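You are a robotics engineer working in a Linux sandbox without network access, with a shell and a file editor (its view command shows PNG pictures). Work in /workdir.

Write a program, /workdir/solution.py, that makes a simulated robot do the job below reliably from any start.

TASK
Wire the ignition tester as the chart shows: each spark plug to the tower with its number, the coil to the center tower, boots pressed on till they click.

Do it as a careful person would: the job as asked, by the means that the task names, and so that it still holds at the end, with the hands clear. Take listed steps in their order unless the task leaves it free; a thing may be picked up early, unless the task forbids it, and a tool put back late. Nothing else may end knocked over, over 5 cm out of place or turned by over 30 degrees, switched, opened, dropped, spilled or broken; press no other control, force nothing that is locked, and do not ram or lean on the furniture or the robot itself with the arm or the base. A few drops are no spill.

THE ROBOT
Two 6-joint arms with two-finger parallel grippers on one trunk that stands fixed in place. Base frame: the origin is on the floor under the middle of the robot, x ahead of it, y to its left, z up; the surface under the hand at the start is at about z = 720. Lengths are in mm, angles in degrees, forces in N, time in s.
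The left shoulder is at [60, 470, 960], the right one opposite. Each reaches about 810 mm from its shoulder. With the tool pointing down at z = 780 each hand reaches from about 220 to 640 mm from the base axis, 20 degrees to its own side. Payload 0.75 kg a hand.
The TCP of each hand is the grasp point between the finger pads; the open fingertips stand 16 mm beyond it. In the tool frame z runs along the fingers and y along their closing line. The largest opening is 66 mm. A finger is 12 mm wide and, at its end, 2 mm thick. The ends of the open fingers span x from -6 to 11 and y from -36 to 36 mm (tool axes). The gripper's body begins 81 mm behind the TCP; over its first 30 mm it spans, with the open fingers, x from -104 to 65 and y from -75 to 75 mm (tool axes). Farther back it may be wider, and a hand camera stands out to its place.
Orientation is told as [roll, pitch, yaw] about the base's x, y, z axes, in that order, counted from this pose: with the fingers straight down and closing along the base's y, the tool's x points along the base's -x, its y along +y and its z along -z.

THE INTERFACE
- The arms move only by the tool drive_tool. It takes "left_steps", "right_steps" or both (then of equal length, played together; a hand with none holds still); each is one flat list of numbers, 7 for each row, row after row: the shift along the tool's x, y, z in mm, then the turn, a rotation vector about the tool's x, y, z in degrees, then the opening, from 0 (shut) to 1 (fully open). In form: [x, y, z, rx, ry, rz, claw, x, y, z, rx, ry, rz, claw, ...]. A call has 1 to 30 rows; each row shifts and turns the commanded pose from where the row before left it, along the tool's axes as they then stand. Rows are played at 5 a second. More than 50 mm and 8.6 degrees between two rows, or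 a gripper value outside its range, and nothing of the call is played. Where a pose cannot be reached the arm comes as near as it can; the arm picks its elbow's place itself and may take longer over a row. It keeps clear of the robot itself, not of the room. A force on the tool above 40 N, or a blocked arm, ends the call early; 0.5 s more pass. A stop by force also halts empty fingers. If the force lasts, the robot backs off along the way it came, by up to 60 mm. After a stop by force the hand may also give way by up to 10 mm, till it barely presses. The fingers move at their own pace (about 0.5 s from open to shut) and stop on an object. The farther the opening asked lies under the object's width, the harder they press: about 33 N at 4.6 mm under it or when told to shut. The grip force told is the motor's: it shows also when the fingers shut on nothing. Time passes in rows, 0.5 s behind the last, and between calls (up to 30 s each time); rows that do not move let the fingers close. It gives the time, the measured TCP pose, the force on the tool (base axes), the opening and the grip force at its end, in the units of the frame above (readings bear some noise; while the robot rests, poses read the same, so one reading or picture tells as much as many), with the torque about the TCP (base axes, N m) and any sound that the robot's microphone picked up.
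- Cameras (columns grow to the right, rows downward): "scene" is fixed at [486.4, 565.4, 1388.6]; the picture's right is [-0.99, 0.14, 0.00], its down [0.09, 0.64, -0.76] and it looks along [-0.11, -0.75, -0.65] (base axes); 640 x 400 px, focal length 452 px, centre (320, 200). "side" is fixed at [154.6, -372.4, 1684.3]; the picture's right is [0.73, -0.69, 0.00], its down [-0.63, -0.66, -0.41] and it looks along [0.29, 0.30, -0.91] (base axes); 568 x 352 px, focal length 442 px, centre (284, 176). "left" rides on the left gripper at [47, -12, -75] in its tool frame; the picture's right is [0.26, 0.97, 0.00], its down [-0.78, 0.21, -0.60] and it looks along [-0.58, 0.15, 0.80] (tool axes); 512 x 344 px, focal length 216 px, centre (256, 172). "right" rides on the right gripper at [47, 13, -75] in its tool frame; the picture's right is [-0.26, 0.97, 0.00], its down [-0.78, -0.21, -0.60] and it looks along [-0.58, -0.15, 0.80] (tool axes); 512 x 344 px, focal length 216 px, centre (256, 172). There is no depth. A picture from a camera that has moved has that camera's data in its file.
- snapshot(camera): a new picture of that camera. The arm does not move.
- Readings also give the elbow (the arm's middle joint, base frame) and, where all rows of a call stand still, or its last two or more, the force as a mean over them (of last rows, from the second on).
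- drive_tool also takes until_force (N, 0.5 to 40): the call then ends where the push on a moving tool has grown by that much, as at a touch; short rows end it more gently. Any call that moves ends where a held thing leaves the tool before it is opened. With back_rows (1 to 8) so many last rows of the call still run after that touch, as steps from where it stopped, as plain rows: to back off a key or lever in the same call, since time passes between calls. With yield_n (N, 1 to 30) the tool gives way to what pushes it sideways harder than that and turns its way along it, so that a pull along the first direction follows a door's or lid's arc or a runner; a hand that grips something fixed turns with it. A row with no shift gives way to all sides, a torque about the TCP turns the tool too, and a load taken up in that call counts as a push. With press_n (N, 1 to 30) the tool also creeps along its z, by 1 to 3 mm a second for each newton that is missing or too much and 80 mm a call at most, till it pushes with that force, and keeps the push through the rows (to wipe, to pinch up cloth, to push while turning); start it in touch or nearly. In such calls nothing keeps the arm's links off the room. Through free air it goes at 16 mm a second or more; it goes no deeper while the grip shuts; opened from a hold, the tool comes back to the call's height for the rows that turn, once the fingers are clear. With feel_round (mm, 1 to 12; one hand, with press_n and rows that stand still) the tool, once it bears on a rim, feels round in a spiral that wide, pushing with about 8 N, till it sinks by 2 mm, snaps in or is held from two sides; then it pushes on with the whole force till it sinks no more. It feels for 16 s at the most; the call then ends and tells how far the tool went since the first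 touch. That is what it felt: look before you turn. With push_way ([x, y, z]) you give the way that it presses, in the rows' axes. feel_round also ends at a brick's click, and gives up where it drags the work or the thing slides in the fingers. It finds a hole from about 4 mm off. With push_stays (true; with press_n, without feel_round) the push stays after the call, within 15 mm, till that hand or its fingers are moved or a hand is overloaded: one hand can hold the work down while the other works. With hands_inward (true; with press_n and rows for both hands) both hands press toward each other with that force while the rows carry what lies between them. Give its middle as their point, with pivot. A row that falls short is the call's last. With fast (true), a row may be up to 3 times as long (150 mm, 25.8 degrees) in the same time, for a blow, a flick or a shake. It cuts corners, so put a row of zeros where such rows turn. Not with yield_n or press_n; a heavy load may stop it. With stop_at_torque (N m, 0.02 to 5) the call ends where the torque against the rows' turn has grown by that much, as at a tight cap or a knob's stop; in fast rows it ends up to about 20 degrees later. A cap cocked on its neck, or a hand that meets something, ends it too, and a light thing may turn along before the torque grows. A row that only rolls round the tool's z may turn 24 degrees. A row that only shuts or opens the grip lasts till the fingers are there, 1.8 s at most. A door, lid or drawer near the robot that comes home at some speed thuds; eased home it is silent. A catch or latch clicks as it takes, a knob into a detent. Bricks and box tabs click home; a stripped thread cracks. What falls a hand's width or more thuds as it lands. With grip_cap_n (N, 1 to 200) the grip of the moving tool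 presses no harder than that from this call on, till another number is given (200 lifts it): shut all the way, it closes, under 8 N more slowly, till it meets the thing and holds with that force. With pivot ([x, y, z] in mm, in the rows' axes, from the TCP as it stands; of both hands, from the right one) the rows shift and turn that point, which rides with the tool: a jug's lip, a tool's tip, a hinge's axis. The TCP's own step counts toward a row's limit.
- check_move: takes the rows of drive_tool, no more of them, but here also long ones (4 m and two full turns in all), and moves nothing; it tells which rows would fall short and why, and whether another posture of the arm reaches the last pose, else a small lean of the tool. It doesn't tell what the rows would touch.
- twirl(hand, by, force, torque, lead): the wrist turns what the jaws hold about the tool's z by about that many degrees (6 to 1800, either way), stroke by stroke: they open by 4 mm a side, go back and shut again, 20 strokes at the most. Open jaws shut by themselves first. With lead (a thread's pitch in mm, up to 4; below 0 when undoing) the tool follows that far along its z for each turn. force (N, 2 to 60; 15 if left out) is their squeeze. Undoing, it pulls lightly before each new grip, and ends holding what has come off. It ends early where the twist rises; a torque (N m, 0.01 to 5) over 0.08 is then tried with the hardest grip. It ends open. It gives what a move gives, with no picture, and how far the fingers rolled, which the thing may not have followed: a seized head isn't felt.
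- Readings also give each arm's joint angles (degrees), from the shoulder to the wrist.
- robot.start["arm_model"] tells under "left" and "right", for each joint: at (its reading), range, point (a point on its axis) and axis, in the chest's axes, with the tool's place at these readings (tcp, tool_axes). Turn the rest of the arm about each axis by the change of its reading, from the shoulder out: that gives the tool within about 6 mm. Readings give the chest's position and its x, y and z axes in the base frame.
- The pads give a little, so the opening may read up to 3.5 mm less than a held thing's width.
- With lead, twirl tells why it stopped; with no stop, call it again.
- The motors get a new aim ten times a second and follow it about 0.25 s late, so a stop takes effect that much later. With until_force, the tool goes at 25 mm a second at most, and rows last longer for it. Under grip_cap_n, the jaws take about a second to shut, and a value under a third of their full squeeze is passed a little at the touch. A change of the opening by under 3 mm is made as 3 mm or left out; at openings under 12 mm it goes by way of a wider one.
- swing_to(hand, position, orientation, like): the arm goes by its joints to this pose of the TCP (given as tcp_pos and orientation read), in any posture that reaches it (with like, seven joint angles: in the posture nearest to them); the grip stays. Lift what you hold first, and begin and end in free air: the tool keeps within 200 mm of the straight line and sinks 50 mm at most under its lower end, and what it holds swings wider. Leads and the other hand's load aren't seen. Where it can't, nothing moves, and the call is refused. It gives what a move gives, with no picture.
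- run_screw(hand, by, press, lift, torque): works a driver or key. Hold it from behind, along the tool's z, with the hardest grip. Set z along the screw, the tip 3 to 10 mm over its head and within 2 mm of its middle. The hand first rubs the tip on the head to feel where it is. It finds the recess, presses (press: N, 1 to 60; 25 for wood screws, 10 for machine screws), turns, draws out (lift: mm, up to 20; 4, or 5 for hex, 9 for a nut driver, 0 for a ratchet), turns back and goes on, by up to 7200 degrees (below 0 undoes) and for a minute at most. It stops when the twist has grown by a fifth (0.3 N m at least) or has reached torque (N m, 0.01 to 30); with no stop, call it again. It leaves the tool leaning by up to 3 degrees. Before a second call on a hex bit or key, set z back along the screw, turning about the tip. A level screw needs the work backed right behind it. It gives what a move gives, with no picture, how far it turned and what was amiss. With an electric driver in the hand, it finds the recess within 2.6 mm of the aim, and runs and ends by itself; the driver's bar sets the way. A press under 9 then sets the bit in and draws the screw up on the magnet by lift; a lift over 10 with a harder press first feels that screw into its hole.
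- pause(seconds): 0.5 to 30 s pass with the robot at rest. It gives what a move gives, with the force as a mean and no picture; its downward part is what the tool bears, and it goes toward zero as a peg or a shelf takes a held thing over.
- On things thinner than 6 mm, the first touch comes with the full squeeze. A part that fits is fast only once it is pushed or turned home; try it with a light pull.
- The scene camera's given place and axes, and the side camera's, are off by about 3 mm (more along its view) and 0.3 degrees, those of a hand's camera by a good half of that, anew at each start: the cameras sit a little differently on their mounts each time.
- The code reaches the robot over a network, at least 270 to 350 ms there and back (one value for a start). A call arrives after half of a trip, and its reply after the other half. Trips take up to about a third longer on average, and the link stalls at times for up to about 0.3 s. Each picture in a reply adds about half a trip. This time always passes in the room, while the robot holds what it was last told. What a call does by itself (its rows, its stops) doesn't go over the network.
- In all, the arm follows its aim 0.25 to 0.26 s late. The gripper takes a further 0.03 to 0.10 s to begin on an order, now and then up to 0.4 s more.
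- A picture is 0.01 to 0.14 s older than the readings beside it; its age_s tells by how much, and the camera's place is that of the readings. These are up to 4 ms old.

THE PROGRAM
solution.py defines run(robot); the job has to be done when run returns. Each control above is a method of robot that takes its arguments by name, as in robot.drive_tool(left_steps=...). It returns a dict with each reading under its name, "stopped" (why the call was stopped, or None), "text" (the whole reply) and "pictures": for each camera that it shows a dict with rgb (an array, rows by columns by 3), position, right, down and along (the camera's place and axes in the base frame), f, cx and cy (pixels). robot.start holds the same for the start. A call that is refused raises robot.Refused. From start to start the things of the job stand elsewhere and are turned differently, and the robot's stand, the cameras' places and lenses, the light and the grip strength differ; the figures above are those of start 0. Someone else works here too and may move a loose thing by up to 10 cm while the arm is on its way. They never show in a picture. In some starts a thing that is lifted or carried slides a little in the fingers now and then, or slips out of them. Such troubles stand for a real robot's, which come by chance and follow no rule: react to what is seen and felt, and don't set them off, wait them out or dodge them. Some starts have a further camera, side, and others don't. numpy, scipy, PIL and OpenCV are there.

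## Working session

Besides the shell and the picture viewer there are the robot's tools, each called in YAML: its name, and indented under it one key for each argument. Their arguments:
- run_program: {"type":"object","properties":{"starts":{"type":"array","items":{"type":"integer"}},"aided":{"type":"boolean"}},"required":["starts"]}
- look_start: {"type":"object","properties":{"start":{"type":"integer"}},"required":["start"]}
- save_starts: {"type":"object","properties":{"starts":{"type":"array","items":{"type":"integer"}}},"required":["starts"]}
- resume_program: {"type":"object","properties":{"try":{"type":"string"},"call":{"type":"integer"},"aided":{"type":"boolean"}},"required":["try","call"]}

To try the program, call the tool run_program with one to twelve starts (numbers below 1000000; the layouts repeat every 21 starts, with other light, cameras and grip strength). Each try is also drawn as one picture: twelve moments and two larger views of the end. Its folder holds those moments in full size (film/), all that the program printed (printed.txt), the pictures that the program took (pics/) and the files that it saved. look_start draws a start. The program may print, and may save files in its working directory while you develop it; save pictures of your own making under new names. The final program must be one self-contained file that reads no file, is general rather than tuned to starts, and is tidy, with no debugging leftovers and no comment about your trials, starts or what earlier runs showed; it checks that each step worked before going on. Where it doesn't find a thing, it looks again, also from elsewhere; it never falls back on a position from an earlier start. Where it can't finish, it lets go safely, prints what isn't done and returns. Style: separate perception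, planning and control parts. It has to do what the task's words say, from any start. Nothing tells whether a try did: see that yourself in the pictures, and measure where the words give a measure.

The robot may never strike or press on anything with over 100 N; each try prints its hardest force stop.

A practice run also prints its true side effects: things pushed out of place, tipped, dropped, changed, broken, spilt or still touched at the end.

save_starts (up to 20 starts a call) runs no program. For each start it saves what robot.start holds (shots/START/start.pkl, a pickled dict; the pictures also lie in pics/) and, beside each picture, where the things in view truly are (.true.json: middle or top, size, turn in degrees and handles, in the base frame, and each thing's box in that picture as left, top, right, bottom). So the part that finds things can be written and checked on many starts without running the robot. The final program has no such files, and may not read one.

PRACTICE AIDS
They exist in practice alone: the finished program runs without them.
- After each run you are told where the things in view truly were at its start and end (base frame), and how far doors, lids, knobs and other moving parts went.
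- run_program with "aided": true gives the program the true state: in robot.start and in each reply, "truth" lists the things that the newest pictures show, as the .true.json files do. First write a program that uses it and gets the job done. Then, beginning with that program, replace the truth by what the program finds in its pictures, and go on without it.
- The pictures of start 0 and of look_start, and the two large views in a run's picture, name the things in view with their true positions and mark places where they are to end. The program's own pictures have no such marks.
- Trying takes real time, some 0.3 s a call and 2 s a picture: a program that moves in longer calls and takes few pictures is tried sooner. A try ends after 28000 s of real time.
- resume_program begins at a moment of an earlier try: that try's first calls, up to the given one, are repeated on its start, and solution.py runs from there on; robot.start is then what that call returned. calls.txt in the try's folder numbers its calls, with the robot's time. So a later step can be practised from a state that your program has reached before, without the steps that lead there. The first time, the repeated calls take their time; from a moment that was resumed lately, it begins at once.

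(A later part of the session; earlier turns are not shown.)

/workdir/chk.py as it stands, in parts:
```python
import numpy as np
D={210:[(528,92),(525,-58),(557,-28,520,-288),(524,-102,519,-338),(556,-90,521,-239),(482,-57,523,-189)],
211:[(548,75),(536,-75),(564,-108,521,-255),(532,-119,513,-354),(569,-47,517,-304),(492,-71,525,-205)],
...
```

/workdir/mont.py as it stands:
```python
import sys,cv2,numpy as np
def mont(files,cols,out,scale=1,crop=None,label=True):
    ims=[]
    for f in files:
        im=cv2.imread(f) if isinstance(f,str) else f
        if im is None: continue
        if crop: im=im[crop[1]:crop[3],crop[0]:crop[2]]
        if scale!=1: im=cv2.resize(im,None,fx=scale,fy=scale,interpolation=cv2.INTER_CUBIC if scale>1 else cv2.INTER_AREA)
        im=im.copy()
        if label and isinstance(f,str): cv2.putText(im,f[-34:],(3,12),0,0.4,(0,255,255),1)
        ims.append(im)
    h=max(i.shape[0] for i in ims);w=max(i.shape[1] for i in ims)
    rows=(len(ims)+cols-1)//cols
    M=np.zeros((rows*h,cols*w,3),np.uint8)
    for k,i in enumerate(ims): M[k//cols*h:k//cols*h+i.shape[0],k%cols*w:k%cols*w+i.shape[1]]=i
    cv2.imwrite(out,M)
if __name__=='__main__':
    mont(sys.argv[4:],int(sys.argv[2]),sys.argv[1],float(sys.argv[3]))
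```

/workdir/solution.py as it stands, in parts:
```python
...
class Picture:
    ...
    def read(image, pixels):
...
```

View /workdir/v/m.png

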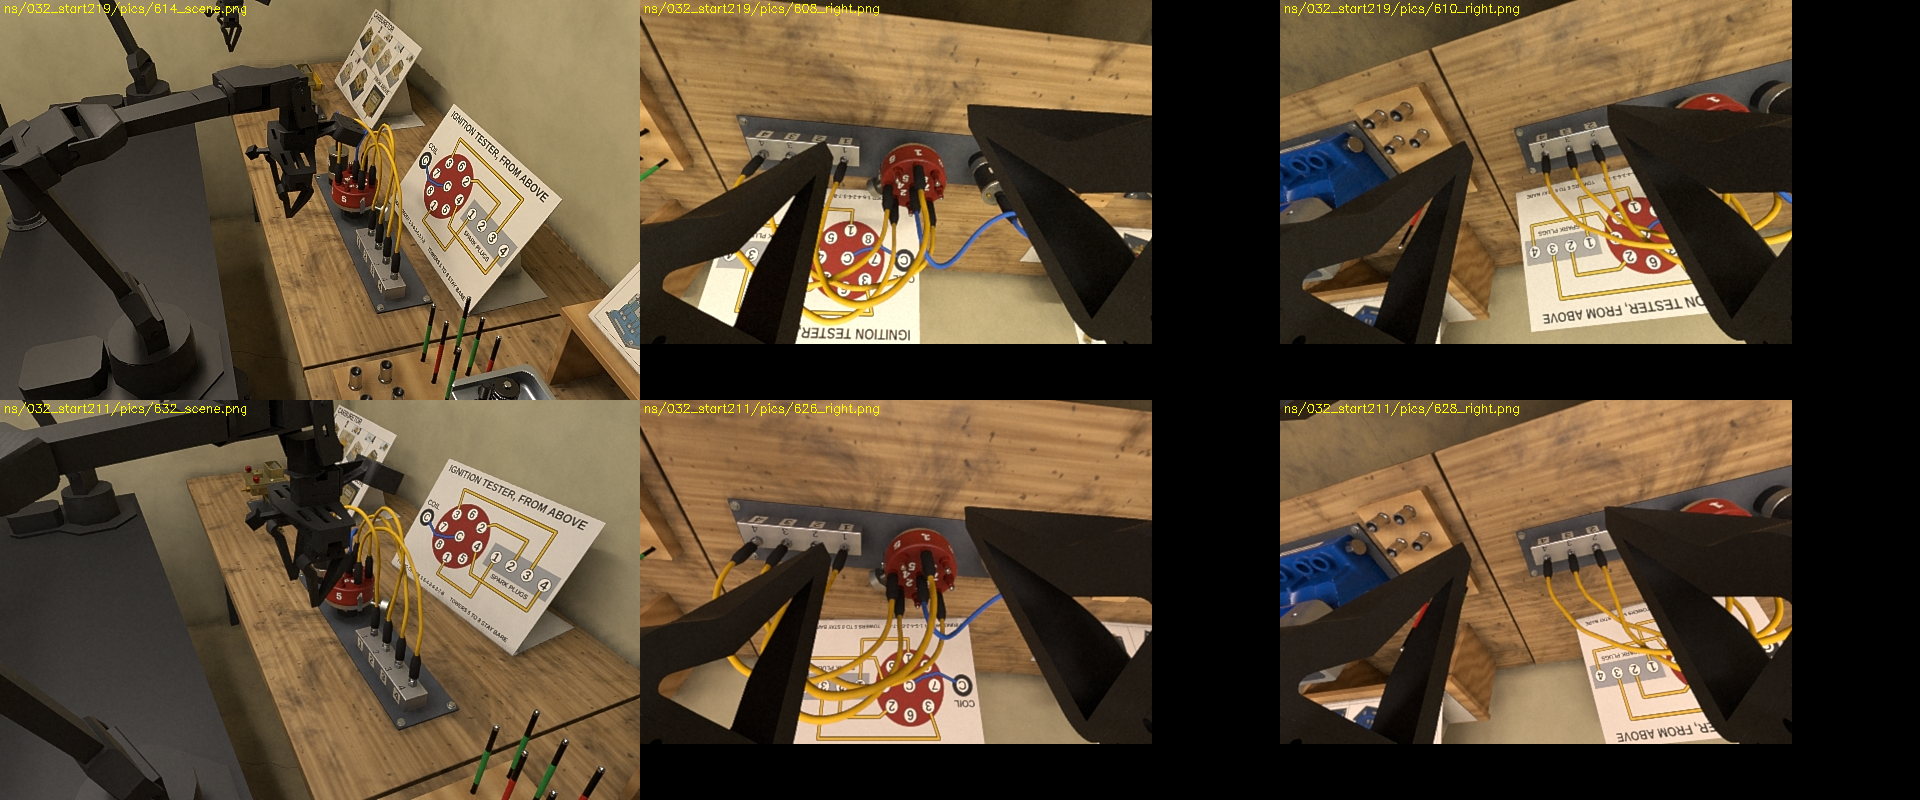

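run_program:
  starts: [21005,21007,21010,21011,21012,21016,21017,21018,21019,42001,63000,84006]

```text
start 21005: the program ran to its end; ended at 818 s after 461 calls; force stops 0; side effects: none; picture: runs/033_start21005/film.png
truly, at the start (base frame, mm): plug lead middle [332.0, -128.0, 725.0]; lead boot middle [327.0, 96.0, 729.0], turned 1.0 degrees; lead boot middle [334.0, -352.0, 729.0], turned 1.0 degrees; plug lead middle [383.0, -103.0, 725.0]; lead boot middle [379.0, 121.0, 729.0], turned 1.0 degrees; lead boot middle [385.0, -327.0, 729.0], turned 1.0 degrees; plug lead middle [428.0, -212.0, 725.0]; lead boot middle [410.0, 11.0, 729.0], turned 4.0 degrees; lead boot middle [445.0, -436.0, 729.0], turned 4.0 degrees; plug lead middle [450.0, -90.0, 725.0]; lead boot middle [452.0, 134.0, 729.0], turned 0.0 degrees; lead boot middle [451.0, -314.0, 729.0], turned 0.0 degrees; coil lead middle [537.0, 160.0, 816.0]; lead boot middle [528.0, 94.0, 865.0], turned -89.0 degrees; lead boot middle [413.0, 188.0, 729.0], turned -91.0 degrees; dented float middle [489.0, 393.0, 730.0], turned -89.0 degrees
truly, at the end (base frame, mm): plug lead middle [557.0, -161.0, 932.0]; lead boot middle [560.0, -25.0, 860.0], turned 84.0 degrees; lead boot middle [532.0, -286.0, 808.0], turned -129.0 degrees; plug lead middle [537.0, -224.0, 937.0]; lead boot middle [530.0, -100.0, 860.0], turned 110.0 degrees; lead boot middle [533.0, -336.0, 806.0], turned -141.0 degrees; plug lead middle [553.0, -171.0, 947.0]; lead boot middle [561.0, -87.0, 860.0], turned 90.0 degrees; lead boot middle [532.0, -236.0, 806.0], turned -156.0 degrees; plug lead middle [515.0, -131.0, 948.0]; lead boot middle [486.0, -57.0, 860.0], turned 41.0 degrees; lead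 boot middle [531.0, -186.0, 806.0], turned -168.0 degrees; coil lead middle [537.0, -29.0, 900.0]; lead boot middle [528.0, 93.0, 865.0], turned -92.0 degrees; lead boot middle [530.0, -56.0, 860.0], turned -87.0 degrees; thumb screw middle [467.0, 513.0, 844.0], turned -89.0 degrees
Done: all nine boots clicked home.

start 21007: the program ran to its end; ended at 843 s after 458 calls; force stops 0; side effects: none; picture: runs/033_start21007/film.png
truly, at the start (base frame, mm): plug lead middle [330.0, -108.0, 725.0]; lead boot middle [325.0, 116.0, 729.0], turned 1.0 degrees; lead boot middle [333.0, -332.0, 729.0], turned 1.0 degrees; plug lead middle [351.0, -26.0, 725.0]; lead boot middle [333.0, 197.0, 729.0], turned 4.0 degrees; lead boot middle [366.0, -250.0, 729.0], turned 4.0 degrees; plug lead middle [411.0, -109.0, 725.0]; lead boot middle [380.0, 112.0, 729.0], turned 10.0 degrees; lead boot middle [432.0, -332.0, 729.0], turned 5.0 degrees; plug lead middle [434.0, -33.0, 725.0]; lead boot middle [439.0, 190.0, 729.0], turned -6.0 degrees; lead boot middle [456.0, -256.0, 729.0], turned 8.0 degrees; coil lead middle [516.0, 220.0, 816.0]; lead boot middle [510.0, 154.0, 865.0], turned -87.0 degrees; lead boot middle [392.0, 243.0, 729.0], turned -89.0 degrees
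truly, at the end (base frame, mm): plug lead middle [548.0, -102.0, 932.0]; lead boot middle [547.0, 36.0, 860.0], turned 95.0 degrees; lead boot middle [528.0, -226.0, 806.0], turned -126.0 degrees; plug lead middle [543.0, -110.0, 947.0]; lead boot middle [550.0, -26.0, 860.0], turned 87.0 degrees; lead boot middle [526.0, -176.0, 806.0], turned -147.0 degrees; plug lead middle [532.0, -163.0, 937.0]; lead boot middle [519.0, -40.0, 860.0], turned 69.0 degrees; lead boot middle [531.0, -276.0, 806.0], turned -155.0 degrees; plug lead middle [506.0, -69.0, 948.0]; lead boot middle [473.0, 2.0, 860.0], turned 61.0 degrees; lead boot middle [524.0, -126.0, 806.0], turned -168.0 degrees; coil lead middle [522.0, 107.0, 896.0]; lead boot middle [510.0, 154.0, 865.0], turned -87.0 degrees; lead boot middle [517.0, 4.0, 860.0], turned -86.0 degrees; solid lifter middle [385.0, -510.0, 763.0], turned -87.0 degrees
Done: all nine boots clicked home.

start 21010: the program ran to its end; ended at 1076 s after 572 calls; force stops 0; side effects: none; picture: runs/033_start21010/film.png
truly, at the start (base frame, mm): plug lead middle [357.0, -192.0, 725.0]; lead boot middle [370.0, 32.0, 729.0], turned -3.0 degrees; lead boot middle [332.0, -414.0, 729.0], turned -8.0 degrees; plug lead middle [385.0, -131.0, 725.0]; lead boot middle [404.0, 92.0, 729.0], turned -5.0 degrees; lead boot middle [363.0, -354.0, 729.0], turned -5.0 degrees; plug lead middle [407.0, -243.0, 725.0]; lead boot middle [427.0, -20.0, 729.0], turned -5.0 degrees; lead boot middle [387.0, -466.0, 729.0], turned -5.0 degrees; plug lead middle [466.0, -143.0, 725.0]; lead boot middle [488.0, 80.0, 729.0], turned -5.0 degrees; lead boot middle [446.0, -366.0, 729.0], turned -5.0 degrees; coil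 lead middle [565.0, 113.0, 816.0]; lead boot middle [549.0, 49.0, 865.0], turned -95.0 degrees; lead boot middle [444.0, 154.0, 729.0], turned -97.0 degrees; green-banded pushrod middle [469.0, -583.0, 809.0], turned -95.0 degrees
truly, at the end (base frame, mm): plug lead middle [545.0, -218.0, 947.0]; lead boot middle [563.0, -134.0, 860.0], turned 83.0 degrees; lead boot middle [518.0, -280.0, 806.0], turned -159.0 degrees; plug lead middle [528.0, -268.0, 939.0]; lead boot middle [531.0, -144.0, 860.0], turned 62.0 degrees; lead boot middle [508.0, -379.0, 808.0], turned -102.0 degrees; plug lead middle [551.0, -208.0, 932.0]; lead boot middle [569.0, -73.0, 860.0], turned 34.0 degrees; lead boot middle [513.0, -329.0, 806.0], turned -135.0 degrees; plug lead middle [514.0, -173.0, 948.0]; lead boot middle [491.0, -96.0, 860.0], turned 45.0 degrees; lead boot middle [523.0, -230.0, 807.0], turned -179.0 degrees; coil lead middle [558.0, -8.0, 910.0]; lead boot middle [549.0, 49.0, 865.0], turned -95.0 degrees; lead boot middle [535.0, -101.0, 860.0], turned -101.0 degrees; thumb screw middle [533.0, 472.0, 844.0], turned -95.0 degrees
plug 3: the boot lies too deep for the fingers
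plug 3: the boot lies too deep for the fingers
plug 4: the way is blocked
Done: all nine boots clicked home.

start 21011: the program ran to its end; ended at 785 s after 450 calls; force stops 0; side effects: none; picture: runs/033_start21011/film.png
truly, at the start (base frame, mm): plug lead middle [349.0, -158.0, 725.0]; lead boot middle [327.0, 65.0, 729.0], turned 5.0 degrees; lead boot middle [367.0, -381.0, 729.0], turned 5.0 degrees; plug lead middle [387.0, -61.0, 725.0]; lead boot middle [373.0, 162.0, 729.0], turned 3.0 degrees; lead boot middle [398.0, -285.0, 729.0], turned 3.0 degrees; plug lead middle [426.0, -165.0, 725.0]; lead boot middle [407.0, 58.0, 729.0], turned 5.0 degrees; lead boot middle [446.0, -388.0, 729.0], turned 5.0 degrees; plug lead middle [462.0, -62.0, 725.0]; lead boot middle [455.0, 162.0, 729.0], turned 2.0 degrees; lead boot middle [471.0, -285.0, 729.0], turned 2.0 degrees; coil lead middle [528.0, 208.0, 816.0]; lead boot middle [522.0, 142.0, 865.0], turned -87.0 degrees; lead boot middle [403.0, 230.0, 729.0], turned -88.0 degrees
truly, at the end (base frame, mm): plug lead middle [548.0, -176.0, 937.0]; lead boot middle [533.0, -52.0, 860.0], turned 87.0 degrees; lead boot middle [547.0, -287.0, 806.0], turned -125.0 degrees; plug lead middle [563.0, -111.0, 932.0]; lead boot middle [560.0, 25.0, 860.0], turned 51.0 degrees; lead boot middle [544.0, -238.0, 806.0], turned -126.0 degrees; plug lead middle [558.0, -120.0, 947.0]; lead boot middle [564.0, -37.0, 860.0], turned 51.0 degrees; lead boot middle [541.0, -188.0, 806.0], turned -153.0 degrees; plug lead middle [521.0, -82.0, 948.0]; lead boot middle [487.0, -11.0, 860.0], turned 60.0 degrees; lead boot middle [538.0, -138.0, 806.0], turned -162.0 degrees; coil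 lead middle [534.0, 24.0, 925.0]; lead boot middle [522.0, 141.0, 865.0], turned -88.0 degrees; lead boot middle [531.0, -8.0, 860.0], turned -84.0 degrees; thumb screw middle [442.0, 558.0, 844.0], turned -87.0 degrees
Done: all nine boots clicked home.

start 21012: the program ran to its end; ended at 1019 s after 530 calls; force stops 1, the hardest at 40 N; side effects: none; picture: runs/033_start21012/film.png
truly, at the start (base frame, mm): plug lead middle [344.0, -246.0, 725.0]; lead boot middle [360.0, -23.0, 729.0], turned -4.0 degrees; lead boot middle [325.0, -470.0, 729.0], turned -4.0 degrees; plug lead middle [372.0, -173.0, 725.0]; lead boot middle [394.0, 50.0, 729.0], turned -6.0 degrees; lead boot middle [347.0, -396.0, 729.0], turned -6.0 degrees; plug lead middle [417.0, -215.0, 725.0]; lead boot middle [436.0, 9.0, 729.0], turned -5.0 degrees; lead boot middle [398.0, -438.0, 729.0], turned -5.0 degrees; plug lead middle [454.0, -140.0, 725.0]; lead boot middle [480.0, 82.0, 729.0], turned -6.0 degrees; lead boot middle [430.0, -363.0, 729.0], turned -6.0 degrees; coil lead middle [575.0, 100.0, 816.0]; lead boot middle [558.0, 35.0, 865.0], turned -96.0 degrees; lead boot middle [455.0, 143.0, 729.0], turned -98.0 degrees; green-banded pushrod middle [468.0, -595.0, 809.0], turned -96.0 degrees
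truly, at the end (base frame, mm): plug lead middle [556.0, -221.0, 933.0]; lead boot middle [576.0, -86.0, 860.0], turned 109.0 degrees; lead boot middle [516.0, -342.0, 809.0], turned -134.0 degrees; plug lead middle [530.0, -283.0, 938.0]; lead boot middle [537.0, -158.0, 860.0], turned 9.0 degrees; lead boot middle [510.0, -392.0, 806.0], turned -144.0 degrees; plug lead middle [549.0, -228.0, 947.0]; lead boot middle [569.0, -148.0, 860.0], turned 89.0 degrees; lead boot middle [521.0, -293.0, 806.0], turned -152.0 degrees; plug lead middle [520.0, -186.0, 948.0]; lead boot middle [498.0, -109.0, 860.0], turned 61.0 degrees; lead boot middle [527.0, -243.0, 806.0], turned -175.0 degrees; coil lead middle [566.0, -27.0, 907.0]; lead boot middle [558.0, 35.0, 865.0], turned -96.0 degrees; lead boot middle [542.0, -114.0, 860.0], turned 83.0 degrees; thumb screw middle [549.0, 459.0, 844.0], turned -96.0 degrees
tower 1: the boot is not where it was
Done: all nine boots clicked home.

start 21016: the program ran to its end; ended at 901 s after 479 calls; force stops 0; side effects: none; picture: runs/033_start21016/film.png
truly, at the start (base frame, mm): plug lead middle [378.0, -273.0, 725.0]; lead boot middle [389.0, -49.0, 729.0], turned -3.0 degrees; lead boot middle [365.0, -497.0, 729.0], turned -3.0 degrees; plug lead middle [425.0, -190.0, 725.0]; lead boot middle [429.0, 34.0, 729.0], turned -1.0 degrees; lead boot middle [419.0, -414.0, 729.0], turned -1.0 degrees; plug lead middle [459.0, -263.0, 725.0]; lead boot middle [460.0, -39.0, 729.0], turned 0.0 degrees; lead boot middle [456.0, -487.0, 729.0], turned -1.0 degrees; plug lead middle [483.0, -186.0, 725.0]; lead boot middle [482.0, 38.0, 729.0], turned -1.0 degrees; lead boot middle [493.0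, -410.0, 729.0], turned 3.0 degrees; coil lead middle [587.0, 67.0, 816.0]; lead boot middle [576.0, 2.0, 865.0], turned -91.0 degrees; lead boot middle [465.0, 99.0, 729.0], turned -93.0 degrees; green-banded pushrod middle [542.0, -634.0, 809.0], turned -91.0 degrees
truly, at the end (base frame, mm): plug lead middle [594.0, -266.0, 947.0]; lead boot middle [603.0, -180.0, 860.0], turned 65.0 degrees; lead boot middle [569.0, -328.0, 806.0], turned -135.0 degrees; plug lead middle [598.0, -256.0, 932.0]; lead boot middle [605.0, -118.0, 860.0], turned 89.0 degrees; lead boot middle [568.0, -378.0, 806.0], turned -135.0 degrees; plug lead middle [578.0, -315.0, 937.0]; lead boot middle [572.0, -193.0, 860.0], turned 128.0 degrees; lead boot middle [566.0, -428.0, 806.0], turned -131.0 degrees; plug lead middle [557.0, -221.0, 948.0]; lead boot middle [529.0, -147.0, 860.0], turned 71.0 degrees; lead boot middle [569.0, -278.0, 806.0], turned -169.0 degrees; coil lead middle [591.0, -62.0, 909.0]; lead boot middle [576.0, 2.0, 865.0], turned -91.0 degrees; lead boot middle [573.0, -148.0, 860.0], turned 90.0 degrees; thumb screw middle [530.0, 423.0, 844.0], turned -91.0 degrees
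Done: all nine boots clicked home.

start 21017: the program ran to its end; ended at 948 s after 507 calls; force stops 0; side effects: none; picture: runs/033_start21017/film.png
truly, at the start (base frame, mm): plug lead middle [330.0, -109.0, 725.0]; lead boot middle [330.0, 115.0, 729.0], turned 0.0 degrees; lead boot middle [328.0, -333.0, 729.0], turned 0.0 degrees; plug lead middle [370.0, -95.0, 725.0]; lead boot middle [374.0, 129.0, 729.0], turned -1.0 degrees; lead boot middle [350.0, -318.0, 729.0], turned -8.0 degrees; plug lead middle [385.0, -183.0, 725.0]; lead boot middle [391.0, 41.0, 729.0], turned -2.0 degrees; lead boot middle [377.0, -407.0, 729.0], turned -3.0 degrees; plug lead middle [425.0, -96.0, 725.0]; lead boot middle [427.0, 128.0, 729.0], turned 0.0 degrees; lead boot middle [425.0, -320.0, 729.0], turned 0.0 degrees; coil lead middle [532.0, 164.0, 816.0]; lead boot middle [522.0, 98.0, 865.0], turned -91.0 degrees; lead boot middle [409.0, 195.0, 729.0], turned -92.0 degrees
truly, at the end (base frame, mm): plug lead middle [526.0, -221.0, 937.0]; lead boot middle [519.0, -96.0, 860.0], turned 66.0 degrees; lead boot middle [516.0, -332.0, 806.0], turned -135.0 degrees; plug lead middle [506.0, -126.0, 948.0]; lead boot middle [476.0, -52.0, 860.0], turned 66.0 degrees; lead boot middle [518.0, -182.0, 806.0], turned -154.0 degrees; plug lead middle [549.0, -163.0, 945.0]; lead boot middle [551.0, -83.0, 860.0], turned 102.0 degrees; lead boot middle [517.0, -232.0, 806.0], turned -153.0 degrees; plug lead middle [552.0, -158.0, 930.0]; lead boot middle [551.0, -21.0, 860.0], turned 47.0 degrees; lead boot middle [517.0, -282.0, 806.0], turned -131.0 degrees; coil lead middle [530.0, 54.0, 894.0]; lead boot middle [522.0, 98.0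, 865.0], turned -91.0 degrees; lead boot middle [520.0, -52.0, 860.0], turned -88.0 degrees; thumb screw middle [471.0, 519.0, 844.0], turned -91.0 degrees
plug 4: the fingers met something
Done: all nine boots clicked home.

start 21018: the program ran to its end; ended at 955 s after 521 calls; force stops 0; side effects: none; picture: runs/033_start21018/film.png
truly, at the start (base frame, mm): plug lead middle [345.0, -148.0, 725.0]; lead boot middle [366.0, 75.0, 729.0], turned -6.0 degrees; lead boot middle [321.0, -370.0, 729.0], turned -6.0 degrees; plug lead middle [387.0, -132.0, 725.0]; lead boot middle [409.0, 91.0, 729.0], turned -6.0 degrees; lead boot middle [363.0, -355.0, 729.0], turned -6.0 degrees; plug lead middle [406.0, -225.0, 725.0]; lead boot middle [419.0, -1.0, 729.0], turned -3.0 degrees; lead boot middle [392.0, -448.0, 729.0], turned -3.0 degrees; plug lead middle [436.0, -140.0, 725.0]; lead boot middle [450.0, 84.0, 729.0], turned -3.0 degrees; lead boot middle [425.0, -364.0, 729.0], turned -3.0 degrees; coil lead middle [562.0, 104.0, 816.0]; lead boot middle [546.0, 40.0, 865.0], turned -96.0 degrees; lead boot middle [442.0, 147.0, 729.0], turned -97.0 degrees; green-banded pushrod middle [460.0, -591.0, 809.0], turned -96.0 degrees
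truly, at the end (base frame, mm): plug lead middle [546.0, -221.0, 931.0]; lead boot middle [565.0, -82.0, 860.0], turned 103.0 degrees; lead boot middle [506.0, -338.0, 806.0], turned -139.0 degrees; plug lead middle [521.0, -277.0, 938.0]; lead boot middle [526.0, -153.0, 860.0], turned 73.0 degrees; lead boot middle [501.0, -387.0, 806.0], turned -140.0 degrees; plug lead middle [541.0, -223.0, 947.0]; lead boot middle [558.0, -143.0, 860.0], turned 80.0 degrees; lead boot middle [512.0, -288.0, 806.0], turned -147.0 degrees; plug lead middle [511.0, -179.0, 948.0]; lead boot middle [487.0, -104.0, 860.0], turned 28.0 degrees; lead boot middle [517.0, -238.0, 806.0], turned -144.0 degrees; coil lead middle [558.0, -33.0, 911.0]; lead boot middle [546.0, 40.0, 865.0], turned -95.0 degrees; lead boot middle [530.0, -109.0, 860.0], turned 43.0 degrees; thumb screw middle [533.0, 464.0, 844.0], turned -96.0 degrees
tower 1: the boot is not where it was
Done: all nine boots clicked home.

start 21019: the program ran to its end; ended at 962 s after 494 calls; force stops 1, the hardest at 40 N; side effects: none; picture: runs/033_start21019/film.png
truly, at the start (base frame, mm): plug lead middle [345.0, -182.0, 725.0]; lead boot middle [369.0, 41.0, 729.0], turned -6.0 degrees; lead boot middle [318.0, -405.0, 729.0], turned -6.0 degrees; plug lead middle [379.0, -117.0, 725.0]; lead boot middle [398.0, 107.0, 729.0], turned -5.0 degrees; lead boot middle [358.0, -340.0, 729.0], turned -5.0 degrees; plug lead middle [392.0, -227.0, 725.0]; lead boot middle [425.0, -5.0, 729.0], turned -9.0 degrees; lead boot middle [358.0, -448.0, 729.0], turned -9.0 degrees; plug lead middle [437.0, -235.0, 725.0]; lead boot middle [467.0, -13.0, 729.0], turned -7.0 degrees;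 lead boot middle [410.0, -457.0, 729.0], turned -7.0 degrees; coil lead middle [568.0, 122.0, 816.0]; lead boot middle [552.0, 58.0, 865.0], turned -96.0 degrees; lead boot middle [449.0, 165.0, 729.0], turned -97.0 degrees; green-banded pushrod middle [466.0, -573.0, 809.0], turned -96.0 degrees
truly, at the end (base frame, mm): plug lead middle [562.0, -196.0, 925.0]; lead boot middle [570.0, -63.0, 860.0], turned 152.0 degrees; lead boot middle [513.0, -320.0, 806.0], turned -150.0 degrees; plug lead middle [529.0, -260.0, 937.0]; lead boot middle [532.0, -135.0, 860.0], turned 67.0 degrees; lead boot middle [507.0, -370.0, 806.0], turned -144.0 degrees; plug lead middle [548.0, -206.0, 947.0]; lead boot middle [564.0, -125.0, 860.0], turned 77.0 degrees; lead boot middle [518.0, -270.0, 806.0], turned -152.0 degrees; plug lead middle [516.0, -160.0, 948.0]; lead boot middle [492.0, -86.0, 860.0], turned 47.0 degrees; lead boot middle [523.0, -220.0, 806.0], turned -152.0 degrees; coil lead middle [514.0, -44.0, 909.0]; lead boot middle [551.0, 58.0, 865.0], turned -101.0 degrees; lead boot middle [536.0, -91.0, 860.0], turned -98.0 degrees; thumb screw middle [540.0, 482.0, 844.0], turned -96.0 degrees
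Done: all nine boots clicked home.

start 42001: the program ran to its end; ended at 1106 s after 555 calls; force stops 0; side effects: none; picture: runs/033_start42001/film.png
truly, at the start (base frame, mm): plug lead middle [339.0, -113.0, 725.0]; lead boot middle [356.0, 111.0, 729.0], turned -5.0 degrees; lead boot middle [319.0, -336.0, 729.0], turned -6.0 degrees; plug lead middle [386.0, -108.0, 725.0]; lead boot middle [403.0, 115.0, 729.0], turned -5.0 degrees; lead boot middle [367.0, -331.0, 729.0], turned -5.0 degrees; plug lead middle [369.0, -178.0, 728.0]; lead boot middle [432.0, 37.0, 730.0], turned -28.0 degrees; lead boot middle [322.0, -397.0, 729.0], turned -11.0 degrees; plug lead middle [562.0, -120.0, 730.0]; lead boot middle [474.0, 73.0, 729.0], turned -172.0 degrees; lead boot middle [731.0, -255.0, 729.0], turned 61.0 degrees; coil lead middle [563.0, 139.0, 816.0]; lead boot middle [548.0, 75.0, 865.0], turned -95.0 degrees; lead boot middle [442.0, 179.0, 729.0], turned -96.0 degrees; green-banded pushrod middle [477.0, -558.0, 809.0], turned -95.0 degrees
truly, at the end (base frame, mm): plug lead middle [547.0, -191.0, 947.0]; lead boot middle [564.0, -108.0, 860.0], turned 124.0 degrees; lead boot middle [521.0, -254.0, 806.0], turned -149.0 degrees; plug lead middle [531.0, -242.0, 938.0]; lead boot middle [533.0, -119.0, 860.0], turned 103.0 degrees; lead boot middle [513.0, -354.0, 808.0], turned -130.0 degrees; plug lead middle [554.0, -182.0, 933.0]; lead boot middle [570.0, -47.0, 860.0], turned 39.0 degrees; lead boot middle [518.0, -304.0, 808.0], turned -154.0 degrees; plug lead middle [516.0, -145.0, 948.0]; lead boot middle [492.0, -71.0, 860.0], turned 47.0 degrees; lead boot middle [525.0, -205.0, 806.0], turned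 -149.0 degrees; coil lead middle [550.0, 34.0, 891.0]; lead boot middle [548.0, 75.0, 865.0], turned -95.0 degrees; lead boot middle [536.0, -75.0, 860.0], turned -92.0 degrees; thumb screw middle [526.0, 498.0, 844.0], turned -95.0 degrees
Done: all nine boots clicked home.

start 63000: the program ran to its end; ended at 935 s after 500 calls; force stops 0; side effects: none; picture: runs/033_start63000/film.png
truly, at the start (base frame, mm): plug lead middle [402.0, -151.0, 729.0]; lead boot middle [514.0, 40.0, 735.0], turned 138.0 degrees; lead boot middle [337.0, -363.0, 729.0], turned -12.0 degrees; plug lead middle [382.0, -42.0, 725.0]; lead boot middle [338.0, 177.0, 729.0], turned 13.0 degrees; lead boot middle [393.0, -264.0, 729.0], turned -2.0 degrees; plug lead middle [404.0, -178.0, 725.0]; lead boot middle [400.0, 46.0, 729.0], turned 1.0 degrees; lead boot middle [407.0, -402.0, 729.0], turned 0.0 degrees; plug lead middle [456.0, -110.0, 725.0]; lead boot middle [460.0, 114.0, 729.0], turned -1.0 degrees; lead boot middle [455.0, -334.0, 729.0], turned -1.0 degrees; coil lead middle [539.0, 157.0, 816.0]; lead boot middle [528.0, 92.0, 865.0], turned -91.0 degrees; lead boot middle [416.0, 189.0, 729.0], turned -92.0 degrees; wiring chart middle [724.0, -27.0, 853.0], turned -87.0 degrees
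truly, at the end (base frame, mm): plug lead middle [550.0, -210.0, 908.0]; lead boot middle [524.0, -103.0, 860.0], turned 78.0 degrees; lead boot middle [519.0, -338.0, 807.0], turned 139.0 degrees; plug lead middle [554.0, -173.0, 946.0]; lead boot middle [556.0, -90.0, 860.0], turned 74.0 degrees; lead boot middle [522.0, -239.0, 806.0], turned -139.0 degrees; plug lead middle [556.0, -163.0, 930.0]; lead boot middle [557.0, -28.0, 860.0], turned 67.0 degrees; lead boot middle [521.0, -288.0, 806.0], turned -131.0 degrees; plug lead middle [511.0, -132.0, 948.0]; lead boot middle [481.0, -57.0, 860.0], turned 53.0 degrees; lead boot middle [523.0, -189.0, 806.0], turned -170.0 degrees; coil lead middle [525.0, 2.0, 902.0]; lead boot middle [528.0, 91.0, 865.0], turned -90.0 degrees; lead boot middle [526.0, -59.0, 860.0], turned -81.0 degrees; thumb screw middle [481.0, 513.0, 844.0], turned -91.0 degrees
tower 4: the boot is not seen in the fingers
Done: all nine boots clicked home.

start 84006: the program ran to its end; ended at 822 s after 466 calls; force stops 0; side effects: none; picture: runs/033_start84006/film.png
truly, at the start (base frame, mm): plug lead middle [311.0, -152.0, 725.0]; lead boot middle [344.0, 69.0, 729.0], turned -9.0 degrees; lead boot middle [275.0, -373.0, 729.0], turned -9.0 degrees; plug lead middle [367.0, -114.0, 725.0]; lead boot middle [398.0, 108.0, 729.0], turned -8.0 degrees; lead boot middle [333.0, -336.0, 729.0], turned -8.0 degrees; plug lead middle [384.0, -217.0, 725.0]; lead boot middle [408.0, 6.0, 729.0], turned -6.0 degrees; lead boot middle [361.0, -439.0, 729.0], turned -6.0 degrees; plug lead middle [430.0, 1.0, 727.0]; lead boot middle [469.0, 221.0, 731.0], turned -25.0 degrees; lead boot middle [406.0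, -222.0, 729.0], turned -4.0 degrees; coil lead middle [544.0, 120.0, 816.0]; lead boot middle [528.0, 55.0, 865.0], turned -96.0 degrees; lead boot middle [425.0, 163.0, 729.0], turned -98.0 degrees; green-banded pushrod middle [436.0, -575.0, 809.0], turned -96.0 degrees
truly, at the end (base frame, mm): plug lead middle [499.0, -263.0, 938.0]; lead boot middle [505.0, -138.0, 860.0], turned 48.0 degrees; lead boot middle [479.0, -372.0, 807.0], turned -144.0 degrees; plug lead middle [518.0, -210.0, 947.0]; lead boot middle [538.0, -128.0, 860.0], turned 65.0 degrees; lead boot middle [491.0, -272.0, 806.0], turned -144.0 degrees; plug lead middle [488.0, -163.0, 949.0]; lead boot middle [467.0, -88.0, 860.0], turned 12.0 degrees; lead boot middle [496.0, -223.0, 806.0], turned -144.0 degrees; plug lead middle [524.0, -204.0, 932.0]; lead boot middle [545.0, -66.0, 860.0], turned -7.0 degrees; lead boot middle [485.0, -322.0, 806.0], turned -136.0 degrees; coil lead middle [535.0, 3.0, 907.0]; lead boot middle [528.0, 55.0, 865.0], turned -96.0 degrees; lead boot middle [511.0, -93.0, 860.0], turned -94.0 degrees; thumb screw middle [519.0, 479.0, 844.0], turned -96.0 degrees
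Done: all nine boots clicked home.
```

```bash
cd /workdir && python - <<'E'
s=open('chk.py').read()
new='''D={21005:[(528,93),(530,-56),(560,-25,532,-286),(530,-100,533,-336),(561,-87,532,-236),(486,-57,531,-186)],
21007:[(510,154),(517,4),(547,36,528,-226),(550,-26,526,-176),(519,-40,531,-276),(473,2,524,-126)],
21010:[(549,49),(535,-101),(563,-134,518,-280),(531,-144,508,-379),(569,-73,513,-329),(491,-96,523,-230)],
21011:[(522,141),(531,-8),(533,-52,547,-287),(560,25,544,-238),(564,-37,541,-188),(487,-11,538,-138)],
21012:[(558,35),(542,-114),(576,-86,516,-342),(537,-158,510,-392),(569,-148,521,-293),(498,-109,527,-243)],
21016:[(576,2),(573,-148),(603,-180,569,-328),(605,-118,568,-378),(572,-193,566,-428),(529,-147,569,-278)],
21017:[(522,98),(520,-52),(519,-96,516,-332),(476,-52,518,-182),(551,-83,517,-232),(551,-21,517,-282)],
21018:[(546,40),(530,-109),(565,-82,506,-338),(526,-153,501,-387),(558,-143,512,-288),(487,-104,517,-238)],
21019:[(551,58),(536,-91),(570,-63,513,-320),(532,-135,507,-370),(564,-125,518,-270),(492,-86,523,-220)],
42001:[(548,75),(536,-75),(564,-108,521,-254),(533,-119,513,-354),(570,-47,518,-304),(492,-71,525,-205)],
63000:[(528,91),(526,-59),(524,-103,519,-338),(556,-90,522,-239),(557,-28,521,-288),(481,-57,523,-189)],
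84006:[(528,55),(511,-93),(505,-138,479,-372),(538,-128,491,-272),(467,-88,496,-223),(545,-66,485,-322)]}
'''
exec('import numpy as np\n'+new+s[s.index('T={'):])
import glob
from mont import mont
fs=[]
for r in ('21019','63000'):
    a=sorted(glob.glob(f'/workdir/runs/033_start{r}/pics/*.png'),key=lambda f:int(f.split('/')[-1].split('_')[0]))[-8:]
    fs+=[[f for f in a if 'scene' in f][-1],[f for f in a if 'right' in f][-3],[f for f in a if 'left' in f][-2]]
mont(fs,3,'/workdir/v/m.png',1.0)
E
grep -v "drive_tool$\|snapshot$" runs/033_start21019/calls.txt runs/033_start21012/calls.txt | head -5; cmp solution.py runs/033_start84006/solution.py && echo "solution.py is the tried file"
```

```text
21005 [(1, 1), (2, 2), (3, 3), (4, 4)] coil-centre 149
21007 [(1, 1), (2, 2), (3, 3), (4, 4)] coil-centre 150
21010 [(1, 1), (2, 2), (3, 3), (4, 4)] coil-centre 151
21011 [(1, 1), (2, 2), (3, 3), (4, 4)] coil-centre 149
21012 [(1, 1), (2, 2), (3, 3), (4, 4)] coil-centre 150
21016 [(1, 1), (2, 2), (3, 3), (4, 4)] coil-centre 150
21017 [(1, 1), (2, 2), (3, 3), (4, 4)] coil-centre 150
21018 [(1, 1), (2, 2), (3, 3), (4, 4)] coil-centre 150
21019 [(1, 1), (2, 2), (3, 3), (4, 4)] coil-centre 150
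42001 [(1, 1), (2, 2), (3, 3), (4, 4)] coil-centre 150
63000 [(1, 1), (2, 2), (3, 3), (4, 4)] coil-centre 150
84006 [(1, 1), (2, 2), (3, 3), (4, 4)] coil-centre 149
solution.py is the tried file
```

View /workdir/v/m.png

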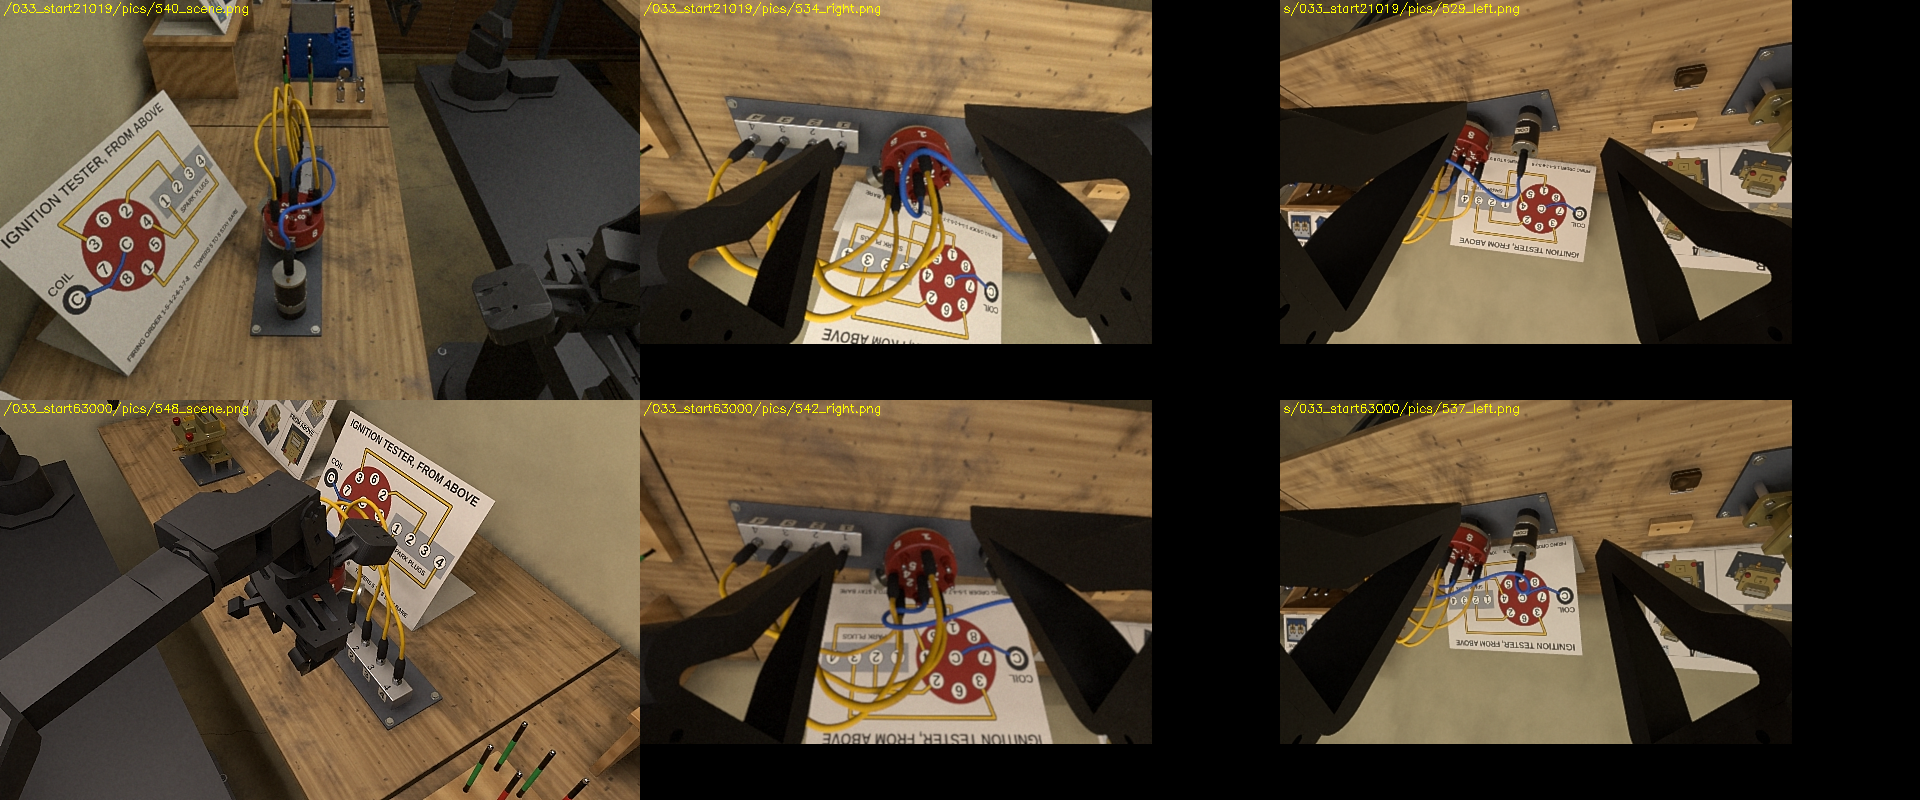

